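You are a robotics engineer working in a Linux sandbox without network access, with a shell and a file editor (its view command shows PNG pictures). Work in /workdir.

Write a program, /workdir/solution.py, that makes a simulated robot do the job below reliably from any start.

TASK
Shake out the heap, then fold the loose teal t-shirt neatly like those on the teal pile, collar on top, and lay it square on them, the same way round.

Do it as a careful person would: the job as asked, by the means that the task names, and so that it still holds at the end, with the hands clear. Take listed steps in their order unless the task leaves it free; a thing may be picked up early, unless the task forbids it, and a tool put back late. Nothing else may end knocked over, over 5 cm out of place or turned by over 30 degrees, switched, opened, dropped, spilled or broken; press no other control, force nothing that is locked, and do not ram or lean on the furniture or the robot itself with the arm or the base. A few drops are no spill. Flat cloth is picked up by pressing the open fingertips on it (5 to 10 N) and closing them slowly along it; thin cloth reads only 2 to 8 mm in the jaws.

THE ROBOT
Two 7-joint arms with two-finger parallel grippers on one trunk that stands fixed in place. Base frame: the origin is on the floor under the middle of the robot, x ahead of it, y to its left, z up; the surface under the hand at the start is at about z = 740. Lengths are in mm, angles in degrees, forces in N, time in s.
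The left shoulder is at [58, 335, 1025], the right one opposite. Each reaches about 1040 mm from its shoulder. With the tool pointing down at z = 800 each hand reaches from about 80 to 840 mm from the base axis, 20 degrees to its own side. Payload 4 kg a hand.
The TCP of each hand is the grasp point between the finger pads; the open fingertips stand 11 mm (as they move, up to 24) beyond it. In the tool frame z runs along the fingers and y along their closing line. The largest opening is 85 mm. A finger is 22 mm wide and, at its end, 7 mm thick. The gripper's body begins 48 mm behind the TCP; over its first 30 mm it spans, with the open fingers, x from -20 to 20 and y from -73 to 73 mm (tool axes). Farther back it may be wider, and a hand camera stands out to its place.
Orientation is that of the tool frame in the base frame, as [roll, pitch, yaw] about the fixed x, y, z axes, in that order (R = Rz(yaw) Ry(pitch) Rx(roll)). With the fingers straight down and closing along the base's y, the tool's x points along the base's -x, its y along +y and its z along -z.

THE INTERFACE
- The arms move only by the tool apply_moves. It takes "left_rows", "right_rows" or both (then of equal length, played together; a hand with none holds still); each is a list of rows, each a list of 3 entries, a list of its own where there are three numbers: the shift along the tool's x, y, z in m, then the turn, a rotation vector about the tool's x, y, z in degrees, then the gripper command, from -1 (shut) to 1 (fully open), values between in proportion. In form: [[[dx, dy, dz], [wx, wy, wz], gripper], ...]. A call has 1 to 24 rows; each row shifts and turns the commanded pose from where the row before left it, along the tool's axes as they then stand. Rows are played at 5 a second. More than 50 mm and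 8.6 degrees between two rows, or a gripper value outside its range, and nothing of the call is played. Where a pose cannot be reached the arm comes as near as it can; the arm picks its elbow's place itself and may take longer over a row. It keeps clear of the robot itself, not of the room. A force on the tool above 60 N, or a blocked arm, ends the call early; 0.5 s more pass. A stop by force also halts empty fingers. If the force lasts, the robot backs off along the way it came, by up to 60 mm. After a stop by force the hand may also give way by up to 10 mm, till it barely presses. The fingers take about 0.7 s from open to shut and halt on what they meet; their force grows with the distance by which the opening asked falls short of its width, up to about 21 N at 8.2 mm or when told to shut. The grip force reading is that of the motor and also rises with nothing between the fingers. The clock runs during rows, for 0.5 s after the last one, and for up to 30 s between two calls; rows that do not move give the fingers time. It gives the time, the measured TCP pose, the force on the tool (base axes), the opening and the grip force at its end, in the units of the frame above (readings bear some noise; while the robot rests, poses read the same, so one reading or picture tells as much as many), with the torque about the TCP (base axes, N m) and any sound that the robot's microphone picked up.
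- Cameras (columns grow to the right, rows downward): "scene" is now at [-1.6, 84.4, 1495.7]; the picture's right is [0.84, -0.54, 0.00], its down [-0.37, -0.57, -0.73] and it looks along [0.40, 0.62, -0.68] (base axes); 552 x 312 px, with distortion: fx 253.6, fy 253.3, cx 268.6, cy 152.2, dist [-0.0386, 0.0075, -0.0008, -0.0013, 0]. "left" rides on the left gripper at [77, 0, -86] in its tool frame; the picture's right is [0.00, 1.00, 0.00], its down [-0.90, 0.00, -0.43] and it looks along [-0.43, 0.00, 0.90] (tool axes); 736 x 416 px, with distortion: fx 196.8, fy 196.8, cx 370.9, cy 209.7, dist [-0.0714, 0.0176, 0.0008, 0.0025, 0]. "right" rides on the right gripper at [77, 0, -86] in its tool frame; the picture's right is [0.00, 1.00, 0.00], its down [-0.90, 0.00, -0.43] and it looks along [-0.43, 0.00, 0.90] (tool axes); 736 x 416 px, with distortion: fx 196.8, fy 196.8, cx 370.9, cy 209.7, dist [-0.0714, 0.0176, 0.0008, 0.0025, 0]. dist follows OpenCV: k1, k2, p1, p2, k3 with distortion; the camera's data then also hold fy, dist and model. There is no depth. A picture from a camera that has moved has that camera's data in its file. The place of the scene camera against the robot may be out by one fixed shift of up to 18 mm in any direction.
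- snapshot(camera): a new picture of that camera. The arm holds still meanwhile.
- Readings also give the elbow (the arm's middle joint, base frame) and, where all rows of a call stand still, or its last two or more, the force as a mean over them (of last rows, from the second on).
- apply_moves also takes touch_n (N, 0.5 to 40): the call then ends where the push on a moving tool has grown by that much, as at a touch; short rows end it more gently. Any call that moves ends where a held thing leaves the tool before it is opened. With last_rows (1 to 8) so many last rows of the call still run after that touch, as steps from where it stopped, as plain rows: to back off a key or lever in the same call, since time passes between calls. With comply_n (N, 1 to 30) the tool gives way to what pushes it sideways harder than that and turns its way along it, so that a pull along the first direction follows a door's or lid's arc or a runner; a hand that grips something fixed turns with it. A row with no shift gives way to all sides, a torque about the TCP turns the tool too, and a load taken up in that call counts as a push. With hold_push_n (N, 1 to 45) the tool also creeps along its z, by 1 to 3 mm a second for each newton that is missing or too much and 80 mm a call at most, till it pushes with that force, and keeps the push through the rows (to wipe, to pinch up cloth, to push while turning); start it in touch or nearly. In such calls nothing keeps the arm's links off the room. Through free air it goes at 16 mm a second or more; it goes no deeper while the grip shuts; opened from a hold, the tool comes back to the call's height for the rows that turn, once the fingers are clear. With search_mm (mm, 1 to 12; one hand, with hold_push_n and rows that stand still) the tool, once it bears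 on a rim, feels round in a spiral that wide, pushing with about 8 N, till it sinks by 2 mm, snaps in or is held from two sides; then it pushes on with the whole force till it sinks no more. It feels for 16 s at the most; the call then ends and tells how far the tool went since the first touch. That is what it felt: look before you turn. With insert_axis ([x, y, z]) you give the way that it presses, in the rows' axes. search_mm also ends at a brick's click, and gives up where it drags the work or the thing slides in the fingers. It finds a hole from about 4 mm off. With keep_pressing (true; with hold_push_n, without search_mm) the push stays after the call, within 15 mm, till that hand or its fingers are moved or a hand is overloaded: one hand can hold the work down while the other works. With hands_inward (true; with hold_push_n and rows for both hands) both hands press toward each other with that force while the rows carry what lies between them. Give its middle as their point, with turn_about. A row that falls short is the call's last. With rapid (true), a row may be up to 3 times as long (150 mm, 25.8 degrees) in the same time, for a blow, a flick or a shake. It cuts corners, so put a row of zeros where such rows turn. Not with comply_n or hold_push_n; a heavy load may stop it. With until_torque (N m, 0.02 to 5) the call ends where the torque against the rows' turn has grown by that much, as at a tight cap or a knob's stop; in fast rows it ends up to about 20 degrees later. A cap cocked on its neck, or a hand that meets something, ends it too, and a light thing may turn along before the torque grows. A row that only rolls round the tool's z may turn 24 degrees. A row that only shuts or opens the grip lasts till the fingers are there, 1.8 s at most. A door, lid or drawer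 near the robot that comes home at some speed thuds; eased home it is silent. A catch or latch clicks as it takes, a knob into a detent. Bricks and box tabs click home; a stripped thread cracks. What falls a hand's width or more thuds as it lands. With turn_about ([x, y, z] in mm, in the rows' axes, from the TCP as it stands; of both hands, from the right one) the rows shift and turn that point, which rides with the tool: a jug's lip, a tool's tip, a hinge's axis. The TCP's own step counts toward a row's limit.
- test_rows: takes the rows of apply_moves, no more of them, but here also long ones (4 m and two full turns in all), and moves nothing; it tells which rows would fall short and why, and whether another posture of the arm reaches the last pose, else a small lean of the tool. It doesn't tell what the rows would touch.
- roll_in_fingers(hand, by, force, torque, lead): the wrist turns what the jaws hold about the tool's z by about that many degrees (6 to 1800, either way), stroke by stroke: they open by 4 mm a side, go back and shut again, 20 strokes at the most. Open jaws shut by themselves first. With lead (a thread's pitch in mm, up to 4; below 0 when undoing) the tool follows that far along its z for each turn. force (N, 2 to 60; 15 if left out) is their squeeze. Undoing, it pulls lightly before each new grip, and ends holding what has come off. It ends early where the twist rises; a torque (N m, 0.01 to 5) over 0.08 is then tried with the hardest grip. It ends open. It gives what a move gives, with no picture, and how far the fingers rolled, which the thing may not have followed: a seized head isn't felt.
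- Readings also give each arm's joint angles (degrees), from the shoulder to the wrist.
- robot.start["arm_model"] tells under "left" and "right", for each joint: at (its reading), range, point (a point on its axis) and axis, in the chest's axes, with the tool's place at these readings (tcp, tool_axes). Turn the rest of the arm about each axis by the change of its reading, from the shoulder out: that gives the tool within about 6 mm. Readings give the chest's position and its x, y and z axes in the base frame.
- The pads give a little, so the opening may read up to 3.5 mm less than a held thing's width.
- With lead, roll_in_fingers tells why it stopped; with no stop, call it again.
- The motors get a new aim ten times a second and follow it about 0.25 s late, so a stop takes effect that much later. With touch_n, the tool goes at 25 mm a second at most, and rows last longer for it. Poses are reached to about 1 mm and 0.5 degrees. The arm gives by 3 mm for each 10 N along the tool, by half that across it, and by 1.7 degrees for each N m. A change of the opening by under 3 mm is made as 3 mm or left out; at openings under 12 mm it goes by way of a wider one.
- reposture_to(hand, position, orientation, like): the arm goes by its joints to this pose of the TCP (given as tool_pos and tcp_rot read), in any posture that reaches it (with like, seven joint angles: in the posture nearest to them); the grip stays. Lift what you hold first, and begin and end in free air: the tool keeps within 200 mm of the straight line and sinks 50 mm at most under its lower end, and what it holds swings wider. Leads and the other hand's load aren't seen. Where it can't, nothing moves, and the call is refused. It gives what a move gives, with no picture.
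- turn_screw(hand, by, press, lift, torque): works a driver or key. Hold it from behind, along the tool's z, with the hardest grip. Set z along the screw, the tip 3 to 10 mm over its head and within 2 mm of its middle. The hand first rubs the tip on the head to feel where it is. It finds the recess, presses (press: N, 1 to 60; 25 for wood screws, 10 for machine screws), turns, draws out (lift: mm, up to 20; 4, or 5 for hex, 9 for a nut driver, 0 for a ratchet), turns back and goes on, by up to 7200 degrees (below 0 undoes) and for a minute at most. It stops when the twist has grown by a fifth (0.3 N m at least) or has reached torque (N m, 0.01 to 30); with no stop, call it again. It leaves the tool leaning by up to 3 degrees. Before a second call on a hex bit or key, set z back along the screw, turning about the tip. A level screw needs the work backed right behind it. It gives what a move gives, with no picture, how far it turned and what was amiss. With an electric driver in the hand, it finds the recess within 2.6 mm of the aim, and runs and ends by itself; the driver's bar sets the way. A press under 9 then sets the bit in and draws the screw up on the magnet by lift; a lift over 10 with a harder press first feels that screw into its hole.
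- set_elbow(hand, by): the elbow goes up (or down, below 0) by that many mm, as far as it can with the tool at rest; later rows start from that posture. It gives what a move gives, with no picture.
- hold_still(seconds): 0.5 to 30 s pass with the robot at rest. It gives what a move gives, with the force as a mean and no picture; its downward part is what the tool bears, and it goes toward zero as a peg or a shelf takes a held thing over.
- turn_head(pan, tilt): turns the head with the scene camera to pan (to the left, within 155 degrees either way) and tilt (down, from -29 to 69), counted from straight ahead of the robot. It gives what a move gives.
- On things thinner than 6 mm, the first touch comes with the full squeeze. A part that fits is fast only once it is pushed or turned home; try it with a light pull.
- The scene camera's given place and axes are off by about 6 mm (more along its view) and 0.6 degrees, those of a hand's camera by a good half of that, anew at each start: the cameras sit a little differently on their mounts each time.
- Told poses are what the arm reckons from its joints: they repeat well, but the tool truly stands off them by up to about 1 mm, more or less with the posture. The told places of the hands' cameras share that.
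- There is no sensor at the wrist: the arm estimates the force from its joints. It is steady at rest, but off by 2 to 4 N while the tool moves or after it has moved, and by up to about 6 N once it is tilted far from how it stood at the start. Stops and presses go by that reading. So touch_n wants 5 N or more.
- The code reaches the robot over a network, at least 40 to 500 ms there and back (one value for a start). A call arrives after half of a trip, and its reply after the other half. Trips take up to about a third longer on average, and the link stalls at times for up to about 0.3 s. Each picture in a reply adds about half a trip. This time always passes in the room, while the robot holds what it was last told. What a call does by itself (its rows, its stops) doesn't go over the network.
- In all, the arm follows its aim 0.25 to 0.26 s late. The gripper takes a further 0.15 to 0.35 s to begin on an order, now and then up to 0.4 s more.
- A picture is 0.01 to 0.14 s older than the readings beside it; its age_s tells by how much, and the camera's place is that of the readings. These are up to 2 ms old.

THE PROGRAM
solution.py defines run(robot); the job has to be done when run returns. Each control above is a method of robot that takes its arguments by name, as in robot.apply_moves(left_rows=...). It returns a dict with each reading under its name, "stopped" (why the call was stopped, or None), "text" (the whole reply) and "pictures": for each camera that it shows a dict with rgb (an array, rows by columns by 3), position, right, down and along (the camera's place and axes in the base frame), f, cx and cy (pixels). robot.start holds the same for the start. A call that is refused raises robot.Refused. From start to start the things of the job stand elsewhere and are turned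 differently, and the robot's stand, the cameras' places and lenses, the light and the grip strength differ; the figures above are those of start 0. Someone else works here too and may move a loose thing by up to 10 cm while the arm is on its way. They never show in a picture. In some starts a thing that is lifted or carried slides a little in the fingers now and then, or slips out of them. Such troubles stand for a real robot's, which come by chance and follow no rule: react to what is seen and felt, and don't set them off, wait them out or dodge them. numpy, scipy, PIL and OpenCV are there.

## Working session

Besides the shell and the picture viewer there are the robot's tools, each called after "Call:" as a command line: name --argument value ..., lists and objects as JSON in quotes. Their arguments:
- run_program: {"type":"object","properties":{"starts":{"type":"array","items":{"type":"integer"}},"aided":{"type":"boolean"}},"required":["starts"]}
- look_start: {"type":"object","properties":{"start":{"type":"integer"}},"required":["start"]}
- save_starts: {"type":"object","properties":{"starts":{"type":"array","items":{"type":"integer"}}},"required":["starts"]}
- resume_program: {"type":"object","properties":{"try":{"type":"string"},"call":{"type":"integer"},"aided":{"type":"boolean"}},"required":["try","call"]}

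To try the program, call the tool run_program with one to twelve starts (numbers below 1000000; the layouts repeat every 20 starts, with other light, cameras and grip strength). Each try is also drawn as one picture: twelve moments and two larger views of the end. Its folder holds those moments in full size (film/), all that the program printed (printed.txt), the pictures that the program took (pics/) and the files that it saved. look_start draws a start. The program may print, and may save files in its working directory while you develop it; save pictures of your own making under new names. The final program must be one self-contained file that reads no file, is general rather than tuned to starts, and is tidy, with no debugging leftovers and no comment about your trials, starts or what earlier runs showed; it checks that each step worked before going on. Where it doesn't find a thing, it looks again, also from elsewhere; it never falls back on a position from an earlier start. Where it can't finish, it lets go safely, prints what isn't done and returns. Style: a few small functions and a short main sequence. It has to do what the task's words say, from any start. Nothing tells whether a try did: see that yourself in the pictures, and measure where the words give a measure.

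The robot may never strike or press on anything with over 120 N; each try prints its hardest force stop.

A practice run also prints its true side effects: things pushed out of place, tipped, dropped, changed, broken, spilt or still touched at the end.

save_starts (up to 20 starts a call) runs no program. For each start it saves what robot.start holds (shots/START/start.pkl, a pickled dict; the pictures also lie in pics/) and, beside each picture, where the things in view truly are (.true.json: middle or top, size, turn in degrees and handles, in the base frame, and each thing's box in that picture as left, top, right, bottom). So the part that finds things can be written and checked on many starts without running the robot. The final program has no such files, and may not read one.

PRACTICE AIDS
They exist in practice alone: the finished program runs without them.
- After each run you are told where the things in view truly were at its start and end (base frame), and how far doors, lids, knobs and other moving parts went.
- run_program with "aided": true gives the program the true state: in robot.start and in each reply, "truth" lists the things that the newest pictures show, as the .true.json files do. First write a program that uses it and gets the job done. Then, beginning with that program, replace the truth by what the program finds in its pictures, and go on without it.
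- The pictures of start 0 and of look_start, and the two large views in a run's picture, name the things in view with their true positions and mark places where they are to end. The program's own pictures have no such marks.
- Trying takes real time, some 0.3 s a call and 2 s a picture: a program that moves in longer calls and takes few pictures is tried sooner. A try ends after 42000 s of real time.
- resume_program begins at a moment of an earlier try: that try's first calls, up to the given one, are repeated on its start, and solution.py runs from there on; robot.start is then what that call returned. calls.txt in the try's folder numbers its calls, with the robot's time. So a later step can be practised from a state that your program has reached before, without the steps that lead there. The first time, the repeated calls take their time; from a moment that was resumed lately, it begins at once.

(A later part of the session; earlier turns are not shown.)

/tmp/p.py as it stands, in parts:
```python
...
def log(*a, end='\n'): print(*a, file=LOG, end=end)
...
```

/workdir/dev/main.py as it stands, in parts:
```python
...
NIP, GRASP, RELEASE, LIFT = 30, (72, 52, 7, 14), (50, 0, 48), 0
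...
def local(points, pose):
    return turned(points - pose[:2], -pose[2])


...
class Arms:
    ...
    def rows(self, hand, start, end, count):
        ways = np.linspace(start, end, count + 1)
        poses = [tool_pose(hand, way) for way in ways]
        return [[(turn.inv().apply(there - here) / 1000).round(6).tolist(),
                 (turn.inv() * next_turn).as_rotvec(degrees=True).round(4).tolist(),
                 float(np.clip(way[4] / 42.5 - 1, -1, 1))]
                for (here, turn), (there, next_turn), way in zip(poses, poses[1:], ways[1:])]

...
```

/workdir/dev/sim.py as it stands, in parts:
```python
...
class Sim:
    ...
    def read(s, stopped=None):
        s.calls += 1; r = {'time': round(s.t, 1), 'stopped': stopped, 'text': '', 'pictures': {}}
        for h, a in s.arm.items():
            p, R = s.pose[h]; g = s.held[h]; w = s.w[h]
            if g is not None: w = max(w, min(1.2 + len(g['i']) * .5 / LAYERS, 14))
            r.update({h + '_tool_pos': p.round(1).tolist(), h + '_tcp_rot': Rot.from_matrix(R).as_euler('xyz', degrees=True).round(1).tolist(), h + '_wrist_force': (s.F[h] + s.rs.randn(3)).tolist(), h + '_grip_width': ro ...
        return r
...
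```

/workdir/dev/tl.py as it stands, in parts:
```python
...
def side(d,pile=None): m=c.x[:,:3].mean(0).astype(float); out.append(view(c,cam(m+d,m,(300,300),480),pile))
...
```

View /tmp/a.jpg

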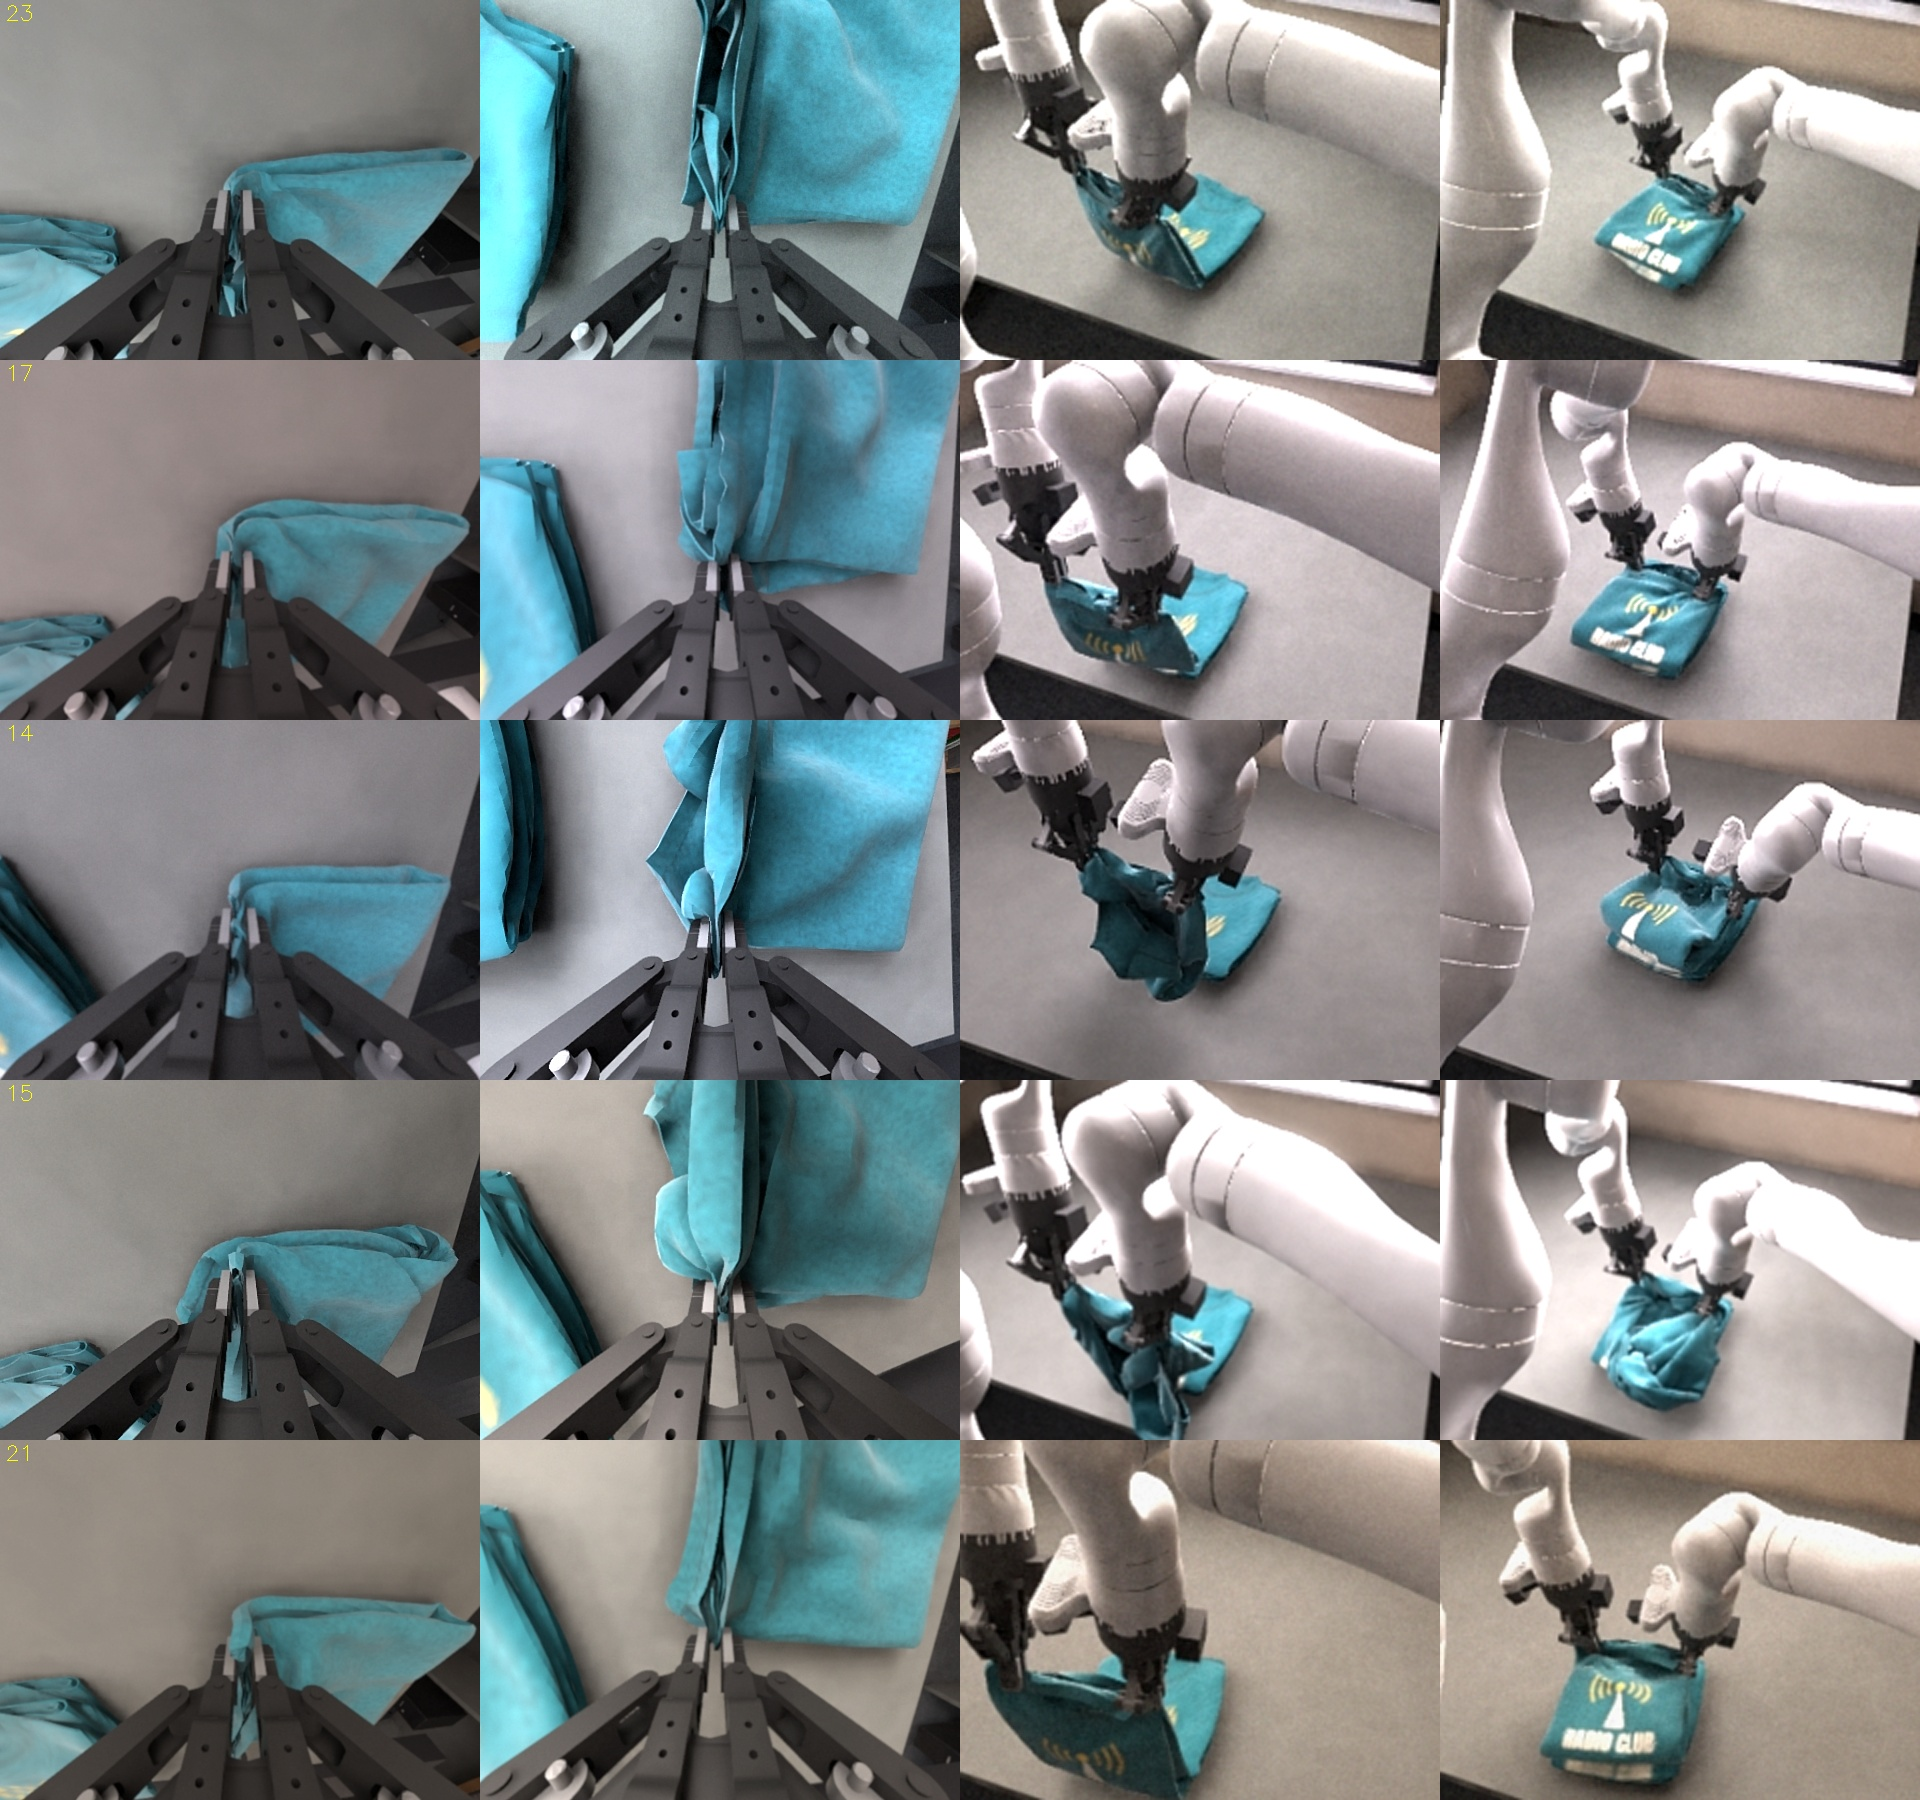

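```bash
cd /workdir/dev
for s in 12 13 14 15 17 19 20 21 22 23; do echo "== $s style $(((s+1)%6))"; awk '/^## strip/{f=1} f&&/^## (strip|release|packet)|^guess|snap/{print} /^guess/{exit}' ../runs/012_start$s/log.txt | cut -c1-130; awk '/snap/{l=$0} /^## strip/{print "before", l; exit}' ../runs/012_start$s/log.txt | cut -c1-120;  awk '/^## strip/{f=1} f&&/^c.* w /{print; n++} n>5{exit}' ../runs/012_start$s/log.txt | sed -n '4p' | sed 's/ q [^|]*//g' | cut -c1-120; done
```

```text
== 12 style 1
## strip 556 -9 90  score=0.53 out=8.00 short=26.79 z=5.00 x0=-3.76 x1=466.53 y0=-106.11 y1=93.65
## release  ['622 116', '492 118', '4 100'] sweep=52.00 rise=0.00 opening=48.00 h=22.00 nip=36.00
c110 snap truth ['556 143 751', '529 135 752', '576 89 756', '566 91 746'] neck 566 183 742 open 0.28 top 782.0 
## packet 568 65 89  score=0.78 out=12.00 short=13.18 z=12.00 x0=-124.75 x1=124.91 y0=-102.71 y1=99.72
guess 557 55 90 across 66.95441198457914
before c101 snap truth ['551 3 755', '512 8 759', '569 354 770', '559 360 757'] neck 557 450 742 open 0.49 top 793.0 
c105  1 real 51 dt 1.3 t 280 | L 611 27 791 F -3 -3 -2 w 5.1| R 471 28 793 F 1 2 0 w 3.2
== 13 style 2
## strip 502 -56 80  score=0.62 out=8.39 short=37.97 z=5.00 x0=-6.58 x1=472.67 y0=-105.22 y1=96.06
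## release  ['592 107', '477 129', '22 97'] sweep=52.00 rise=14.00 opening=48.00 h=22.00 nip=36.00
c100 snap truth ['586 136 755', '546 134 754', '567 69 750', '517 97 748'] neck 554 172 742 open 0.27 top 786.0 
## packet 520 68 77  score=0.83 out=6.00 short=6.00 z=12.00 x0=-125.23 x1=118.55 y0=-101.05 y1=100.57
guess 523 57 80 across 60.65504262978462
before c90 snap truth ['524 -33 770', '498 -38 765', '618 286 760', '570 319 754'] neck 607 396 742 open 0.49 top 778.0 
c94  1 real 47 dt 1.3 t 248 | L 555 -28 792 F 0 0 0 w 4.0| R 426 -4 794 F 2 0 1 w 3.6
== 14 style 3
## strip 485 -59 76  score=0.70 out=6.00 short=28.00 z=5.00 x0=-6.29 x1=476.50 y0=-97.15 y1=103.96
## release  ['599 102', '457 136', '23 97'] sweep=14.00 rise=0.00 opening=48.00 h=35.18 nip=36.00
c99 snap truth ['561 180 746', '492 198 746', '554 59 759', '499 83 757'] neck 560 165 742 open 0.26 top 785.0 
## packet 525 76 75  score=0.75 out=6.00 short=17.58 z=12.00 x0=-121.07 x1=114.03 y0=-100.84 y1=102.93
guess 513 58 76 across 73.58636917337634
before c90 snap truth ['523 -76 770', '442 -43 775', '592 280 760', '538 302 761'] neck 595 388 742 open 0.5 top 783.0 
c94  1 real 68 dt 1.3 t 222 | L 568 -31 791 F 0 0 0 w 6.1| R 421 3 792 F 1 0 -1 w 5.8
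== 15 style 4
## strip 475 -50 73  score=0.59 out=6.00 short=36.79 z=5.00 x0=-4.34 x1=450.25 y0=-94.61 y1=107.48
## release  ['600 97', '454 142', '29 96'] sweep=55.00 rise=0.00 opening=20.00 h=22.00 nip=36.00
c154 snap truth ['594 137 749', '463 157 753', '502 79 751', '482 28 765'] neck 502 157 741 open 0.25 top 783.0 
## packet 504 71 70  score=0.77 out=8.00 short=14.00 z=12.00 x0=-120.46 x1=117.65 y0=-103.85 y1=103.77
guess 509 60 73 across 76.0
before c145 snap truth ['542 -44 751', '418 12 758', '563 291 764', '551 244 764'] neck 571 372 744 open 0.47 top 782.0 
c149  1 real 40 dt 1.3 t 379 | L 562 -37 792 F -1 -1 2 w 4.9| R 406 12 793 F 1 -1 2 w 8.1
== 17 style 0
## strip 507 -29 80  score=0.83 out=6.39 short=18.39 z=5.00 x0=-2.61 x1=470.75 y0=-108.41 y1=106.54
## release  ['610 104', '458 132', '18 98'] sweep=14.00 rise=0.00 opening=48.00 h=22.00 nip=36.00
c102 snap truth ['563 136 751', '527 165 744', '553 98 755', '529 76 758'] neck 533 185 742 open 0.29 top 785.0 
## packet 517 72 80  score=0.76 out=14.39 short=9.99 z=12.00 x0=-126.01 x1=124.81 y0=-106.53 y1=108.82
guess 523 57 80 across 76.0
before c93 snap truth ['534 -26 763', '486 -18 764', '612 332 767', '588 314 758'] neck 589 425 742 open 0.52 top 796.0 
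c97  1 real 39 dt 0.9 t 225 | L 593 -7 792 F -2 -2 0 w 3.6| R 433 23 793 F 0 -3 0 w 5.6
== 19 style 2
## strip 567 -26 84  score=0.72 out=6.00 short=18.39 z=5.00 x0=-3.11 x1=466.03 y0=-94.40 y1=107.90
## release  ['659 119', '507 135', '10 99'] sweep=52.00 rise=14.00 opening=48.00 h=22.00 nip=26.00
c113 snap truth ['661 135 754', '557 159 746', '601 92 767', '566 43 756'] neck 573 182 744 open 0.27 top 783.0 
## packet 573 68 84  score=0.78 out=10.00 short=8.40 z=12.00 x0=-124.91 x1=122.66 y0=-100.52 y1=102.82
guess 575 56 84 across 76.0
before c103 snap truth ['605 -25 760', '549 -18 762', '627 345 772', '592 299 755'] neck 598 434 744 open 0.5 top 784.0 
c107  1 real 46 dt 0.9 t 245 | L 645 -7 792 F 0 0 1 w 3.5| R 483 10 793 F -2 2 0 w 2.9
== 20 style 3
## strip 538 -19 89  score=0.73 out=12.39 short=12.00 z=5.00 x0=-3.89 x1=473.63 y0=-105.90 y1=96.67
## release  ['619 126', '462 129', '1 100'] sweep=14.00 rise=0.00 opening=48.00 h=34.73 nip=26.00
c150 snap truth ['592 156 754', '494 162 748', '540 104 764', '550 93 747'] neck 538 186 742 open 0.28 top 788.0 
## packet 539 68 90  score=0.71 out=14.00 short=6.00 z=12.00 x0=-125.57 x1=126.96 y0=-101.27 y1=101.53
guess 539 55 89 across 76.0
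before c141 snap truth ['590 -20 760', '502 -20 770', '551 351 774', '560 353 751'] neck 551 445 742 open 0.51 top 781.0
c145  1 real 25 dt 0.9 t 335 | L 620 7 791 F 0 1 2 w 2.8| R 458 10 793 F -1 1 0 w 4.4
== 21 style 4
## strip 548 -27 86  score=0.76 out=8.00 short=20.00 z=5.00 x0=-7.10 x1=477.07 y0=-96.87 y1=103.45
## release  ['635 122', '482 132', '6 100'] sweep=55.00 rise=0.00 opening=20.00 h=22.00 nip=26.00
c145 snap truth ['601 142 758', '532 145 754', '566 118 762', '624 61 756'] neck 569 188 742 open 0.27 top 786.0 
## packet 549 65 90  score=0.57 out=20.00 short=22.00 z=12.00 x0=-124.96 x1=132.55 y0=-103.61 y1=100.51
guess 553 55 86 across 76.0
before c135 snap truth ['590 -27 758', '528 -22 758', '582 365 779', '635 307 763'] neck 573 441 742 open 0.51 top 781.0
c139  1 real 39 dt 1.0 t 318 | L 629 -11 791 F 0 -1 0 w 3.2| R 466 0 793 F 1 1 -1 w 2.9
== 22 style 5
## strip 538 -15 83  score=0.76 out=10.00 short=37.15 z=5.00 x0=-10.85 x1=476.89 y0=-106.39 y1=103.70
## release  ['612 120', '501 134', '16 99'] sweep=52.00 rise=0.00 opening=48.00 h=31.47 nip=26.00
c82 snap truth ['606 162 772', '543 137 746', '566 96 762', '509 97 745'] neck 542 189 742 open 0.28 top 788.0 
## packet 534 69 85  score=0.62 out=28.00 short=4.39 z=12.00 x0=-129.76 x1=139.62 y0=-105.90 y1=106.47
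guess 547 56 83 across 58.0
before c71 snap truth ['574 -9 770', '512 -6 764', '608 344 763', '557 352 746'] neck 594 441 742 open 0.48 top 778.0 
c75  1 real 40 dt 1.0 t 197 | L 582 5 792 F 0 0 -1 w 2.4| R 458 20 794 F 1 0 0 w 2.8
== 23 style 0
## strip 539 -20 86  score=0.76 out=10.39 short=20.79 z=5.00 x0=-7.46 x1=478.31 y0=-98.64 y1=99.25
## release  ['624 122', '472 132', '5 100'] sweep=14.00 rise=0.00 opening=48.00 h=22.00 nip=26.00
c162 snap truth ['584 157 754', '518 169 744', '565 98 759', '504 52 750'] neck 527 181 742 open 0.27 top 778.0 
## packet 536 74 90  score=0.66 out=12.39 short=13.18 z=12.00 x0=-127.01 x1=123.00 y0=-100.51 y1=102.27
guess 544 55 86 across 76.0
before c153 snap truth ['553 -20 763', '502 -21 767', '581 356 773', '527 319 751'] neck 552 443 742 open 0.5 top 789.0 
c157  1 real 51 dt 1.8 t 409 | L 618 0 789 F -1 2 0 w 4.0| R 460 9 793 F -1 -1 0 w 4.8
```

```bash
cd /workdir/dev
for s in 12 13 14 17 19 20 21 23; do echo "== $s"; awk '/^## laid/{f=1} f&&/^c|NOTE/{print}' ../runs/012_start$s/log.txt | sed -n '2,5p' | sed 's/real.*| L/L/' | cut -c1-120; done; grep -h -A12 -i 'side effect' ../runs/012_start23/printed.txt | head -20; cat ../runs/012_start23/printed.txt | tail -20 | cut -c1-400
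```

```text
== 12
c136  4 L 451 220 757 F -2 -2 -1 w 84.8 q 52 50 50 113 -49 43 -66 
c137  23 L 429 698 763 F -4 -15 17 w 85.6 q -17 53 44 96 -44 45 -9 
c138  4 L 427 669 895 F -4 -4 -2 w 84.8 q -7 40 55 95 -34 58 -17 
c139  8 L 406 819 1082 F -5 -3 0 w 84.8 q -41 38 33 50 -21 89 66 | R 520 -130 980 F 0 2 2 w 85.3 q 12 31 -19 79 10 72 -3
== 13
c125  4 L 447 218 759 F -1 -1 -1 w 85.1 q 52 48 48 114 -46 40 -66 
c126  21 L 458 662 760 F -2 -3 5 w 86.1 q -14 51 38 98 -40 41 -8 
c127  4 L 452 629 898 F 0 1 1 w 85.1 q -4 37 50 97 -30 56 -16 
c128  8 L 457 775 1078 F -1 1 1 w 85.1 q -35 37 31 52 -20 88 59 | R 520 -132 981 F 0 1 0 w 85.1 q 18 29 -9 80 5 71 -27 
== 14
c124  4 L 585 229 758 F -1 -1 -1 w 85.1 q 34 54 34 88 -29 48 -76 
c125  19 L 574 623 761 F 2 -6 8 w 85.8 q -8 60 40 74 -34 58 -72 
c126  4 L 590 595 896 F -1 0 0 w 85.1 q -3 51 45 66 -29 74 -78 
c127  11 L 486 723 1081 F -1 0 -1 w 85.1 q -48 36 -12 51 7 90 39 | R 520 -131 980 F -1 1 2 w 85.1 q 14 30 -16 80 8 71 -3
== 17
c126  4 L 434 221 758 F -1 -2 0 w 85.3 q 52 48 47 117 -47 38 -62 
c127  18 L 451 604 757 F 0 -4 1 w 85.3 q -6 50 42 105 -44 38 -15 
c128  4 L 449 570 897 F 0 -2 1 w 85.3 q 8 36 55 102 -30 55 -28 
c129  8 L 433 722 1080 F 2 -1 2 w 85.3 q -31 34 34 56 -19 94 58 | R 520 -130 980 F -1 -2 1 w 85.3 q 16 30 -11 80 6 71 -2
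== 19
c137  4 L 448 222 758 F 1 -1 0 w 85.1 q 43 44 34 114 -32 33 -78 
c138  19 L 453 618 764 F -1 -11 14 w 84.7 q -16 46 26 102 -24 34 -33 
c139  4 L 452 588 898 F 0 0 0 w 85.1 q -7 31 35 100 -16 51 -41 
c140  8 L 432 740 1080 F 1 -2 0 w 85.1 q -58 37 -23 51 13 95 40 | R 520 -132 980 F -2 0 1 w 85.1 q 10 31 -22 80 12 72 -3
== 20
c174  4 L 444 231 757 F 2 -3 0 w 85.2 q 39 42 29 118 -31 27 -56 
c175  24 L 530 740 754 F 2 0 0 w 85.2 q -21 63 39 68 -34 59 -52 
c176  4 L 543 709 894 F -2 0 0 w 85.2 q -17 52 44 63 -29 73 -57 
c177  10 L 457 847 1081 F 2 1 0 w 85.2 q -63 39 -25 49 18 78 44 | R 520 -131 980 F 1 1 0 w 85.2 q 18 29 -8 80 4 71 -26 
== 21
c169  4 L 467 219 758 F 0 -1 0 w 85.1 q 44 46 37 110 -35 38 -87 
c170  23 L 424 704 757 F 1 -1 0 w 85.1 q -32 47 20 97 -21 34 -12 
c171  4 L 415 670 896 F 0 -1 0 w 85.1 q -24 31 27 97 -14 50 -18 
c172  7 L 433 814 1082 F 0 -1 -1 w 85.1 q -48 36 9 51 -6 84 56 | R 520 -130 980 F 0 -2 0 w 85.1 q 13 30 -16 80 9 71 -31 
== 23
c187  4 L 464 227 758 F -1 0 -1 w 85.2 q 41 44 33 114 -32 31 -63 
c188  24 L 510 737 766 F 1 -12 14 w 86.8 q -22 59 37 74 -32 55 -44 
c189  4 L 510 716 820 F -1 0 0 w 85.2 q -18 53 39 76 -30 59 -46 
   NOTE stopped in row 3 (left hand): the held thing left the tool; the commanded pose is now the measured one
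```

```bash
cd /workdir/dev; cat sim.py | cut -c1-220 | head -200; sed -n 1,40p cloth.py | cut -c1-200
```

```text
"""Local stand-in robot with my own cloth. usage: sim.py prog.py START [out]"""
import sys, os, pickle, json, time, importlib.util
os.environ.setdefault('ZF', '5000'); os.environ.setdefault('OMP_NUM_THREADS', '1'); os.environ.setdefault('OPENBLAS_NUM_THREADS', '1')
sys.path.insert(0, '/workdir/dev')
import numpy as np, cv2
from kin import Arm, Rot
from cloth import Cloth, raster, pad, f32, LAYERS
import geo
cv2.setNumThreads(1)
HANDS = ('left', 'right')
def tip(w): return 24 - 57.15 * (1 - np.sqrt(1 - ((w / 2 - 5) / 57.15) ** 2))
TEX = np.zeros((500, 500, 3), np.uint8); TEX[:] = (45, 120, 130); PLAIN = TEX.copy()
cv2.rectangle(TEX, (185, 232), (315, 258), (225, 222, 210), -1); cv2.fillPoly(TEX, [np.array([(235, 264), (265, 264), (250, 318)])], (225, 222, 210))
for r in (6, 20, 33, 46):
    for a in (0, 180): cv2.ellipse(TEX, (250, 325), (r, r), a, -40, 40, (215, 175, 60), 5)
FING = np.zeros((416, 736), np.uint8)
for pts in ([(291, 239), (304, 243), (303, 272), (284, 305), (320, 416), (125, 416), (195, 298), (255, 283)], [(437, 240), (449, 240), (485, 283), (545, 298), (618, 416), (420, 416), (455, 305), (437, 270)], [(300, 345),
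def segdist(a, b, c, d):
    t = np.linspace(0, 1, 9)[:, None]; return np.linalg.norm((a + (b - a) * t)[:, None] - (c + (d - c) * t)[None], axis=2).min()
class Refused(Exception): pass
def view(c, p, pile=None, noise=None):
    Hh, W = p["size"]; zb = np.full(Hh * W, 1e9, f32); oa = np.zeros((Hh * W, 4), f32); ob = oa.copy()
    def draw(x, T, uv, face):
        n = np.cross(x[T[:, 1]] - x[T[:, 0]], x[T[:, 2]] - x[T[:, 0]]); N = np.zeros_like(x)
        for k in range(3): np.add.at(N, T[:, k], n * face[:, None])
        N /= np.linalg.norm(N, axis=1)[:, None] + 1e-9; z = (x - p['position']) @ p['along']
        q = geo.project(p, x); z[np.linalg.norm(x - p['position'], axis=1) > 3.5 * z] = 0
        front = np.einsum('ij,ij->i', n, p['position'] - x[T[:, 0]]) > 0
        for printed in (0, 1):
            t = np.ascontiguousarray(T[(front & (face > 0)) == printed]); raster(pad(np.c_[q, z]), pad(np.c_[uv, np.full(len(x), printed)]), pad(N), t, len(t), W, Hh, zb, oa, ob)
    g = np.stack(np.meshgrid(np.arange(0, W, 4.), np.arange(0, Hh, 4.)), -1); r = geo.rays(p, g.reshape(-1, 2)).reshape(*g.shape[:2], 3).astype(f32)
    mx, my = np.meshgrid(np.arange(W, dtype=f32) / 4, np.arange(Hh, dtype=f32) / 4); r = cv2.remap(r, mx, my, 1, borderMode=1)
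    t = (740 - p['position'][2]) / np.minimum(r[..., 2], -1e-3); X = p['position'] + r * t[..., None]
    tab = (X[..., 0] > 265) & (X[..., 0] < 1065) & (X[..., 1] > -110) & (X[..., 1] < 1290)
    im = np.where(tab[..., None], [122, 118, 112], [50, 48, 50]).astype(f32)
    draw(c.x[:, :3].astype(float), c.T, c.U, c.face)
    if pile is not None:
        (x0, y0), yaw = pile; a = np.array([np.cos(np.radians(yaw)), np.sin(np.radians(yaw))]); l = np.array([a[1], -a[0]])
        us, vs = np.r_[-107, np.linspace(-103, 103, 8), 107], np.r_[-122, np.linspace(-118, 118, 8), 122]; u, v = [k.ravel() for k in np.meshgrid(us, vs)]
        x = np.c_[[x0, y0] + u[:, None] * l + v[:, None] * a, np.where((abs(u) > 105) | (abs(v) > 120), 740, 779.)]; i = np.array([j * 10 + k for j in range(9) for k in range(9)])
        T = np.vstack([np.c_[i, i + 1, i + 11], np.c_[i, i + 11, i + 10]]); draw(x, T, np.c_[u, v + 352], np.ones(len(T), int))
    hit = (zb < 1e8); A = oa[hit]; iu, iv = np.clip(A[:, 0] + 250, 0, 499).astype(int), np.clip(A[:, 1], 0, 499).astype(int)
    col = np.where(A[:, 2:3] > .5, TEX[iv, iu], PLAIN[iv, iu]) * (.62 + .45 * np.abs(ob[hit, :3] @ [.45, .3, .84]))[:, None]
    im.reshape(-1, 3)[hit] = col
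    d = np.minimum(zb.reshape(Hh, W), t); im *= np.clip(1 + (cv2.GaussianBlur(np.minimum(d, 2000).astype(f32), (0, 0), 2.5) - np.minimum(d, 2000)) * .05, .6, 1)[..., None]
    if noise is not None: im = cv2.GaussianBlur(im, (0, 0), .7) + noise.randn(Hh, W, 3) * 2.5
    return np.clip(im, 0, 255).astype(np.uint8)
def cam(pos, at, size=(300, 400), f=330, up=(0, 0, 1)):
    a = np.subtract(at, pos) * 1.; a /= np.linalg.norm(a); r = np.cross(a, up); r /= np.linalg.norm(r)
    return dict(position=np.array(pos, float), along=a, right=r, down=np.cross(a, r), f=f, fy=f, cx=size[1] / 2, cy=size[0] / 2, dist=np.zeros(5), size=size)
class Sim:
    Refused = Refused
    def __init__(s, n, heap=True, **kw):
        s.rs = np.random.RandomState(n); s.start = pickle.load(open(f'/workdir/shots/{n % 20}/start.pkl', 'rb')); s.n = n
        th = json.load(open(f'/workdir/shots/{n % 20}/pics/000_scene.true.json'))['things'] + json.load(open(f'/workdir/shots/{n % 20}/pics/000_left.true.json'))['things']
        top = max([t for t in th if t['name'].startswith('folded')] or [dict(centre=[470, 800, 771], yaw=-90 + 5 * (n % 7 - 3))], key=lambda t: t['centre'][2]); s.pile = np.array(top['centre'][:2], float), top['yaw'] + 9
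        s.c = c = Cloth(**kw); c.pile(*s.pile); s.t = 0; s.calls = 0; s.awake = 0; s.film = []; s.warned = {}; s.quiet = 0; s.filmdt = float(os.environ.get('FILM', 0)); s.lastfilm = 0
        s.arm = {h: Arm(h, s.start[h + '_joint angles']) for h in HANDS}; s.w = {h: 85. for h in HANDS}; s.held = {h: None for h in HANDS}; s.F = {h: np.zeros(3) for h in HANDS}
        s.pose = {h: s.arm[h].fk(s.arm[h].q)[:2] for h in HANDS}; s.head = s.start['head pan, tilt']; s.pics = s.start['pictures']
        s.err = {k: (s.rs.randn(3) * m, Rot.from_rotvec(s.rs.randn(3) * a, degrees=True)) for k, m, a in (('left', 2, .2), ('right', 2, .2), ('scene', 8, .35))}
        if os.environ.get('FLAT'): k = int(os.environ['FLAT']); c.flat((555, 215 - 240 * k - 60 * (k < 0)), 90 * k + s.rs.randn() * 2, -1)
        elif heap: s.heap([t for t in th if t['name'] == 'teal t-shirt'][0]['centre'])
        s.start['pictures'] = {k: s.picture(k) for k in s.pics}
    def heap(s, at):
        c = s.c; f = f'/tmp/heap{LAYERS}_{s.n}.npy'
        if os.path.exists(f): c.x[:] = np.load(f); return
        rs = np.random.RandomState(s.n); c.flat((300, 200), 0, rs.choice([-1, 1])); i = np.where(np.linalg.norm(c.U - c.U[rs.randint(c.n)], axis=1) < 18)[0]; c.w[i] = 0
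        for to, n in [((*at[:2], 1350), 80)] + [((at[0] + rs.randn() * 35, at[1] + rs.randn() * 35, z), 22) for z in (1250, 1150, 1050, 950, 870, 810)]:
            a = c.x[i].copy(); d = np.r_[to, 0] - a.mean(0)
            for k in range(n): c.goal[i] = a + d * (k + 1) / n; c.step()
        c.w[:] = 1
        for k in range(40): c.step()
        c.x[:, :2] += np.array(at[:2]) - c.x[:, :2].mean(0); c.v[:] = 0; np.save(f, c.x)
    def warn(s, kind, *a):
        if s.t - s.warned.get(kind, -9) > 6: print('  !!', kind, 't %.0f call %d' % (s.t, s.calls), *a)
        s.warned[kind] = s.t
    def grip(s, h, w):
        c = s.c; p, R = s.pose[h]; g = s.held[h]
        if g is None and w < s.w[h] and w < 62:
            w0 = s.w[h]; q = (c.x[:, :3] - p) @ R; i = np.where((abs(q[:, 0]) < 13) & (abs(q[:, 1]) < w0 / 2 + 5) & (q[:, 2] < tip(w0) + 4) & (q[:, 2] > -45) & (c.w > 0))[0]
            if len(i): s.held[h] = g = dict(i=i, q=q[i], w0=w0, ridge=abs(R[2, 2]) > .8, shut=False); c.w[i] = 0
        if g is not None:
            g['shut'] |= w < 3
            if w > s.w[h] and w > 12: c.w[g['i']] = 1; s.held[h] = None; s.quiet = 0
            else:
                q = g['q'].copy(); k = min(w / g['w0'], 1); y = q[:, 1].copy(); depth = np.maximum(tip(g['w0']) - q[:, 2], 0)
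                if g['ridge']:
                    q[:, 1] = y * k + np.clip(y / 6, -1, 1) * (1 - k) * (1.2 + np.minimum(depth, 25) * .6); q[:, 2] += tip(w) - tip(g['w0']) - np.maximum(g['w0'] / 2 - abs(y), 0) * np.sqrt(1 - k * k) * .9
                else: m = y.mean(); q[:, 1] = m * k + (y - m) * (.6 + .4 * k)
                x = p + q @ R.T; x[:, 2] = np.maximum(x[:, 2], 741); c.goal[g['i'], :3] = x
        s.w[h] = w
    def run(s, T, to={}, ws={}):
        n = max(1, round(T / .02)); a = dict(s.pose); w0 = dict(s.w); c = s.c; rv = {h: Rot.from_matrix(to[h][1] @ a[h][1].T).as_rotvec() for h in to}
        for k in range(n):
            f = (k + 1) / n
            for h in to: s.pose[h] = a[h][0] + (to[h][0] - a[h][0]) * f, Rot.from_rotvec(rv[h] * f).as_matrix() @ a[h][1]
            if 'left' in to: s.shove()
            for h in HANDS: s.grip(h, w0[h] + (ws.get(h, w0[h]) - w0[h]) * f)
            if any(s.held.values()): s.quiet = 0
            if s.quiet < 35:
                c.step(); s.awake += .02; s.quiet += 1 if np.percentile(np.abs(c.v).max(1), 99) < 25 else .3
                if s.filmdt and s.t > s.lastfilm + s.filmdt and s.t > float(os.environ.get('T0', 0)) and any(s.held.values()): s.lastfilm = s.t; s.shot(True)
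            s.t += .02
    def shove(s):
        p, R = s.pose['left']; w = s.w['left']; xy, yaw = s.pile; M = Rot.from_euler('z', yaw, degrees=True).as_matrix()[:2, :2]
        tips = np.array([p + R @ [0, y, tip(w)] for y in (-w / 2 - 3.5, w / 2 + 3.5)]); q = (tips[:, :2] - xy) @ M; last = getattr(s, 'last', None); s.last = tips[:, :2].mean(0)
        if tips[:, 2].max() > 775 or (abs(q[:, 0]) > 130).any() or (abs(q[:, 1]) > 118.5).all(): return
        sg = np.sign(q[:, 1].mean()); d = np.maximum(118.5 - abs(q[:, 1]), 0) * -sg
        if abs(d).max() > 15: return s.warn('pile hit', p.round())
        da = (d[1] - d[0]) / (q[1, 0] - q[0, 0]); m = tips[:, :2].mean(0); t = M @ [(s.last - last) @ M[:, 0], d.mean()]; A = Rot.from_euler('z', da).as_matrix()[:2, :2]
        c = s.c; on = (abs((c.x[:, :2] - xy) @ M) < 150).all(1); c.x[on, :2] = (c.x[on, :2] - m) @ A.T + m + t
        s.pile = A @ (xy - m) + m + t, yaw + np.degrees(da); c.pile(*s.pile)
    def shot(s, side=False):
        p = cam((1200, 0, 1150), (520, 220, 840), (230, 330), f=330) if side else cam((620, 380, 2200), (620, 380, 740), (230, 400), 460, (1, 0, 0))
        im = view(s.c, p, s.pile); cv2.putText(im, '%.0f' % s.t, (3, 14), 0, .5, (255, 255, 0))
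        if side:
            for q, R in s.pose.values():
                a, b = geo.project(p, np.array([q + R[:, 2] * 20, q - R[:, 2] * 120])).astype(int); cv2.line(im, tuple(map(int, a)), tuple(map(int, b)), (255, 255, 255), 2)
        s.film.append(im)
    def low(s, h, p, R, w): return min((p + R @ [x, y, z])[2] for x in (-11, 11) for y, z in ((w / 2 + 7, tip(w)), (-w / 2 - 7, tip(w)), (65, -50), (-65, -50)))
    def check(s):
        L = {}
        for h, a in s.arm.items():
            p, R, P, _ = a.fk(a.q); L[h] = [(P[1], P[3], 48), (P[3], P[5], 48), (P[5], p - R[:, 2] * 75, 46), (p - R[:, 2] * 60, p + R[:, 2] * 15, 25), (p + R @ [30, 0, -90], p + R @ [77, 0, -86], 25)]
            for u, v, r in L[h][1:]:
                for x in (u, v):
                    if x[0] > 740 - r and x[1] < -235 + r: s.warn('shelf', h, x.round())
                    if np.hypot(x[0] + 20, x[1]) < (150 if x[2] < 1200 else 90) + r and x[2] < 1600: s.warn('trunk', h, x.round())
                    if r > 25 and x[2] < 745 + r and x[0] > 265 - r: s.warn('table', h, x.round())
            if abs(a.q[5]) < 12 or a.q[1] < 3: s.warn('singular' + h, a.q.round())
        d, i, j = min((segdist(a, b, c, e) - r - q, i, j) for i, (a, b, r) in enumerate(L['left']) for j, (c, e, q) in enumerate(L['right']))
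        if d < 15: s.warn('arms', round(d), i, j, s.pose['left'][0].round(), s.pose['right'][0].round())
    def read(s, stopped=None):
        s.calls += 1; r = {'time': round(s.t, 1), 'stopped': stopped, 'text': '', 'pictures': {}}
        for h, a in s.arm.items():
            p, R = s.pose[h]; g = s.held[h]; w = s.w[h]
            if g is not None: w = max(w, min(1.2 + len(g['i']) * .5 / LAYERS, 14))
            r.update({h + '_tool_pos': p.round(1).tolist(), h + '_tcp_rot': Rot.from_matrix(R).as_euler('xyz', degrees=True).round(1).tolist(), h + '_wrist_force': (s.F[h] + s.rs.randn(3)).tolist(), h + '_grip_width': ro
        return r
    def apply_moves(s, rapid=False, hold_push_n=None, touch_n=None, keep_pressing=False, **kw):
        rows = {h: kw.pop(h + '_rows') for h in HANDS if h + '_rows' in kw}; assert not kw, kw; n = len(next(iter(rows.values()))); k = 3 if rapid else 1
        if not 1 <= n <= 24 or any(len(v) != n for v in rows.values()) or (rapid and hold_push_n): raise Refused('rows')
        for v in rows.values():
            for d, w, g in v:
                json.dumps([d, w, g])
                if np.linalg.norm(d) > .05 * k or np.linalg.norm(w) > 8.6 * k or not -1 <= g <= 1: raise Refused('row %s %s %s' % (d, w, g))
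        aim = {h: s.pose[h] for h in rows}; stopped = None; s.run(.1)
        for j in range(n):
            to = {}; ws = {}; T = .2
            for h in rows:
                d, w, g = rows[h][j]; p, R = aim[h]; p = p + R @ d * 1000; R = R @ Rot.from_rotvec(w, degrees=True).as_matrix(); a = s.arm[h]; q = a.q.copy(); ws[h] = (g + 1) * 42.5
                e = 740.5 - s.low(h, p, R, ws[h]); s.F[h][2] = 0
                if hold_push_n:
                    if j == 0: T = max(T, abs(e) / 16 + .5); p = p + R[:, 2] * e / R[2, 2]; e = 0
                    s.F[h][2] = hold_push_n
                aim[h] = p, R
                if e > 0:
                    p = p + [0, 0, e]; s.F[h][2] = e * 3.3
                    if touch_n and e * 3.3 > touch_n: stopped = 'touch'; s.F[h][2] = touch_n
                    elif e > 9: s.warn('press', h, round(e))
                to[h] = a.ik(p, R); T = max(T, np.abs(a.q - q).max() / 65, abs(ws[h] - s.w[h]) / 120, np.linalg.norm(d) * 40 if touch_n else 0)
                if np.linalg.norm(to[h][0] - p) > 6: s.warn('short' + h, p.round(), np.linalg.norm(to[h][0] - p).round(), a.q.round())
            s.run(T, to, ws); s.check()
            if stopped: break
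        s.run(.6); return s.read(stopped)
    def turn_head(s, pan, tilt): s.head = pan, tilt; s.run(1.5); return s.read()
    def set_elbow(s, hand, by):
        for k in range(150): s.arm[hand].ik(*s.pose[hand])
        s.run(1.5); return s.read()
    def hold_still(s, seconds): s.run(seconds + .2); return s.read()
    def picture(s, k):
        p = dict(s.pics[k]); p["size"] = p['rgb'].shape[:2]
        if k == 'scene':
            f = lambda a, b: Rot.from_euler('ZY', [a, b], degrees=True).as_matrix(); M = f(*s.head) @ f(*s.start['head pan, tilt']).T; o = o0 = np.array([-30, 40, 1470.])
        else:
            M = s.pose[k][1] @ Rot.from_euler('xyz', s.start[k + '_tcp_rot'], degrees=True).as_matrix().T; o0 = np.array(s.start[k + '_tool_pos']); o = s.pose[k][0]
        p['position'] = o + M @ (p['position'] - o0); t = dict(p); t['position'] = p['position'] + s.err[k][0]
        for a in ('right', 'down', 'along'): p[a] = M @ p[a]; t[a] = s.err[k][1].apply(p[a])
        p['rgb'] = view(s.c, t, s.pile, s.rs)
        if k != 'scene': p['rgb'][FING > 0] = 150
        return p
    def snapshot(s, camera):
        s.run(.3); s.calls += 1
        if camera != 'scene' and not s.filmdt: s.shot()
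        return {'pictures': {camera: s.picture(camera)}, 'stopped': None, 'text': '', 'truth': s.truth()}
    def truth(s):
        x = s.c.x[:, :3].astype(float); return [dict(name='teal t-shirt', own_corners=x[s.c.keys[:4]].round().tolist(), neck=x[s.c.keys[4]].round().tolist(), centre=x.mean(0).round().tolist(), lies_open=0)]
    def save(s, path, cols=6):
        F = s.film + [s.film[0] * 0] * (-len(s.film) % cols); cv2.imwrite(path, np.vstack([np.hstack(F[i:i + cols]) for i in range(0, len(F), cols)])[..., ::-1])
def load(path):
    sp = importlib.util.spec_from_file_location('prog', path); m = importlib.util.module_from_spec(sp); sp.loader.exec_module(m); return m
if __name__ == '__main__':
    path = os.path.abspath(sys.argv[1])
    for n in map(int, sys.argv[2:]):
        os.makedirs(f'/tmp/sim/start{n}', exist_ok=True); os.chdir(f'/tmp/sim/start{n}'); t = time.time(); s = Sim(n)
        try: load(path).run(s)
        finally:
            s.shot(bool(s.filmdt)); s.save(f'/tmp/sim/{n}.jpg'); print('== start', n, 'sim %.0f awake %.0f real %.0f' % (s.t, s.awake, time.time() - t), flush=True)
import numpy as np, cv2
from scipy.spatial import Delaunay
from jit import jit, V, F, I
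f32 = np.float32
import os; LAYERS = int(os.environ.get('LAYERS', 2)); H = 3.6 / LAYERS; CELL = 22.0; ZF = float(os.environ.get('ZF', 850)); PUSH = float(os.environ.get('PUSH', .5)); NH = 8191; SOFT = float(os.environ
HALF = [(0, 0), (174, 0), (174, 288), (215, 280), (268, 358), (145, 432), (55, 472), (28, 462), (0, 459)]
SEAM = [0, 1, 1, 0, 1, 1, 0, 0]
def mesh(d=17., layers=2):
    B = []; seam = []
    for k in range(8):
        a, b = np.array(HALF[k], float), np.array(HALF[k + 1], float); n = max(1, round(np.linalg.norm(b - a) / d))
        for i in range(n): B.append(a + (b - a) * i / n); seam.append(SEAM[k] or (i == 0 and k and SEAM[k - 1]))
    B.append(np.array(HALF[-1], float)); seam.append(0)
    B = np.array(B + [p * [-1, 1] for p in B[-2:0:-1]]); seam = np.array(seam + seam[-2:0:-1], bool)
    poly = B.astype(f32); ins = lambda p: cv2.pointPolygonTest(poly, (float(p[0]), float(p[1])), True)
    rs = np.random.RandomState(0)
    Q = np.array([(x + (j % 2) * d / 2, y) for j, y in enumerate(np.arange(d * .866, 480, d * .866)) for x in np.arange(-15, 16) * d])
    Q = Q[[ins(p) > d * .55 for p in Q]]; Q += rs.randn(*Q.shape) * 1.2
    U = np.vstack([B, Q]); seam = np.r_[seam, np.zeros(len(Q), bool)]; T = Delaunay(U).simplices
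    e1, e2 = U[T[:, 1]] - U[T[:, 0]], U[T[:, 2]] - U[T[:, 0]]; ar = e1[:, 0] * e2[:, 1] - e1[:, 1] * e2[:, 0]
    T[ar < 0] = T[ar < 0][:, ::-1]; T = T[(abs(ar) > 20) & np.array([ins(U[t].mean(0)) > 0 for t in T])]
    if layers == 1: return U, np.zeros(len(U), int), T, np.ones(len(T), int)
    back = np.where(seam, np.arange(len(U)), len(U) + np.cumsum(~seam) - 1)
    c = U[T].mean(1); TF = T[((c[:, 0] / 50) ** 2 + ((c[:, 1] - 474) / 50) ** 2 > 1)]; TB = back[T[~seam[T].all(1)]][:, ::-1]
    side = np.r_[np.where(seam, 0, 1), -np.ones((~seam).sum(), int)]; U = np.vstack([U, U[~seam]])
    T = np.vstack([TF, TB]); face = np.r_[np.ones(len(TF), int), -np.ones(len(TB), int)]
    used = np.unique(T); m = np.zeros(len(U), int); m[used] = np.arange(len(used))
    return U[used], side[used], m[T], face

@jit
def broad(x: V, E: I, ne: int, T: I, nt: int, n: int, rest: V, mid: V, rmid: V, key: I, head: I, order: I, out: I, mg: float, v: V, Td: float, EO: I, mark: I, push: V, stat: I):
    m = 0; stat[0] = 0
    for i in range(n):
        mark[i] -= 1; push[i] = 0.
    for mode in range(2):
        cnt = nt
        if mode == 1: cnt = ne
        for k in range(NH + 3): head[k] = 0
        for k in range(cnt):
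            if mode == 0:
```

```bash
cd /workdir/dev; cat > sf.py <<'E'
import re,sys,numpy as np,glob,tv
m=tv.m; run=sys.argv[1]; rows=[]
A=lambda s:np.array([list(map(float,x.split())) for x in eval(s)])
for d in sorted(glob.glob(f'/workdir/runs/{run}_start*')):
    s=d.split('start')[1]; on=False; side=-1; T=None
    L=open(d+'/log.txt').read().split('\n')
    for i,l in enumerate(L):
        if ' snap' in l and 'truth' in l: T0=T; T=A(re.search(r"truth (\[.*?\]) neck",l)[1])
        if l.startswith('FLAT'): on=True
        if not on: continue
        if l.startswith('## release'): c=A(re.search(r'\[.*\]',l)[0]); kv=dict((k,float(v)) for k,v in re.findall(r'(\w+)=([-\d.]+)',l))
        if l.startswith('## side'):
            pose=np.array(list(map(float,l.split()[2:5]))); S=A(L[i+1].split('sides ')[1])[:,int(side>0)]*side
            f=lambda P:m.local(P[:,:2],pose)*[1,side]
            a,b,r=f(T0),f(T),f(c[:2]); h=np.argmax(a[:2,1]); k=2+np.argmax(a[2:,1])
            rows.append('nip %d st %2d %2d %2d h%2d | %s %2d | hem %3d -> %3d (tip %3d) z%2d crease %3d %3d | sleeve %3d -> %3d (tip %3d) z%2d crease %3d %3d'%(kv['nip'],kv['sweep'],kv['rise'],kv['opening'],kv['h']-6*(side>0),s,side,a[h,1],b[h,1],r[1,1],T[h,2]-740,S[0],S[1],a[k,1],b[k,1],r[0,1],T[k,2]-740,S[3],S[4])); side=1
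        if l.startswith('## strip'): break
print('\n'.join(sorted(rows)))
E
python sf.py 012
```

```text
nip 26 st 14  0 48 h16 | 12 -1 | hem 183 ->  34 (tip  45) z18 crease 100 103 | sleeve 253 ->   0 (tip  -3) z22 crease 104  96
nip 26 st 14  0 48 h16 | 15  1 | hem 133 ->  79 (tip  45) z18 crease  98  96 | sleeve 247 ->   6 (tip  -5) z24 crease  93  93
nip 26 st 14  0 48 h28 | 12  1 | hem 148 ->   9 (tip  46) z19 crease  58  68 | sleeve 260 -> -10 (tip  -9) z30 crease  83  87
nip 26 st 14  0 48 h29 | 15 -1 | hem 124 ->  56 (tip  45) z12 crease  86  88 | sleeve 232 ->  -9 (tip  -5) z26 crease  93  75
nip 26 st 52  0 48 h16 | 13 -1 | hem 163 ->  16 (tip  45) z20 crease  80  94 | sleeve 265 -> -21 (tip  -5) z19 crease  94  91
nip 26 st 52  0 48 h26 | 14  1 | hem 150 ->  52 (tip  46) z35 crease  92 100 | sleeve 260 -> -21 (tip  -5) z20 crease 106 106
nip 26 st 52  0 48 h26 | 17 -1 | hem 181 ->   8 (tip  46) z25 crease  81  83 | sleeve 260 ->  -7 (tip  -6) z35 crease  99  87
nip 26 st 52 14 48 h16 | 14 -1 | hem 184 ->  17 (tip  46) z18 crease  82  89 | sleeve 265 -> -58 (tip  -6) z23 crease  84  76
nip 26 st 52 14 48 h16 | 17  1 | hem 161 ->  35 (tip  45) z24 crease 103 107 | sleeve 231 -> -33 (tip  -5) z27 crease 110 107
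nip 26 st 55  0 20 h16 | 13  1 | hem 139 -> -18 (tip  46) z25 crease  64  77 | sleeve 250 -> -44 (tip  -5) z20 crease  99 100
nip 36 st 14  0 48 h16 | 21  1 | hem 165 ->  20 (tip  56) z18 crease  90  95 | sleeve 232 ->  -6 (tip   3) z39 crease  98 101
nip 36 st 14  0 48 h29 | 21 -1 | hem 175 ->  62 (tip  55) z20 crease  93  96 | sleeve 260 ->  33 (tip   3) z40 crease  90  86
nip 36 st 52  0 48 h16 | 19 -1 | hem 176 ->  47 (tip  55) z21 crease  98 100 | sleeve 221 ->  -6 (tip   3) z19 crease  92 100
nip 36 st 52  0 48 h16 | 22  1 | hem 163 ->  23 (tip  56) z24 crease  84  93 | sleeve 259 -> -22 (tip   7) z23 crease  97 102
nip 36 st 52  0 48 h25 | 23 -1 | hem 165 ->  13 (tip  56) z23 crease  93  97 | sleeve 245 -> -31 (tip   7) z19 crease 100  93
nip 36 st 52  0 48 h26 | 20  1 | hem 155 ->  15 (tip  55) z30 crease  74  84 | sleeve 240 ->  -7 (tip   1) z34 crease  95 100
nip 36 st 52 14 48 h16 | 20 -1 | hem 190 ->  74 (tip  56) z21 crease 115  98 | sleeve 266 ->  13 (tip   7) z19 crease  99  95
nip 36 st 52 14 48 h16 | 23  1 | hem 174 ->  35 (tip  55) z27 crease  88  92 | sleeve 229 -> -29 (tip   0) z33 crease  92  86
nip 36 st 55  0 20 h16 | 19  1 | hem 177 ->  10 (tip  56) z22 crease  84  86 | sleeve 258 -> -28 (tip   3) z32 crease  94 100
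nip 36 st 55  0 20 h16 | 22 -1 | hem 166 ->   8 (tip  55) z30 crease  54  81 | sleeve 263 -> -31 (tip   0) z 9 crease 104  99
```

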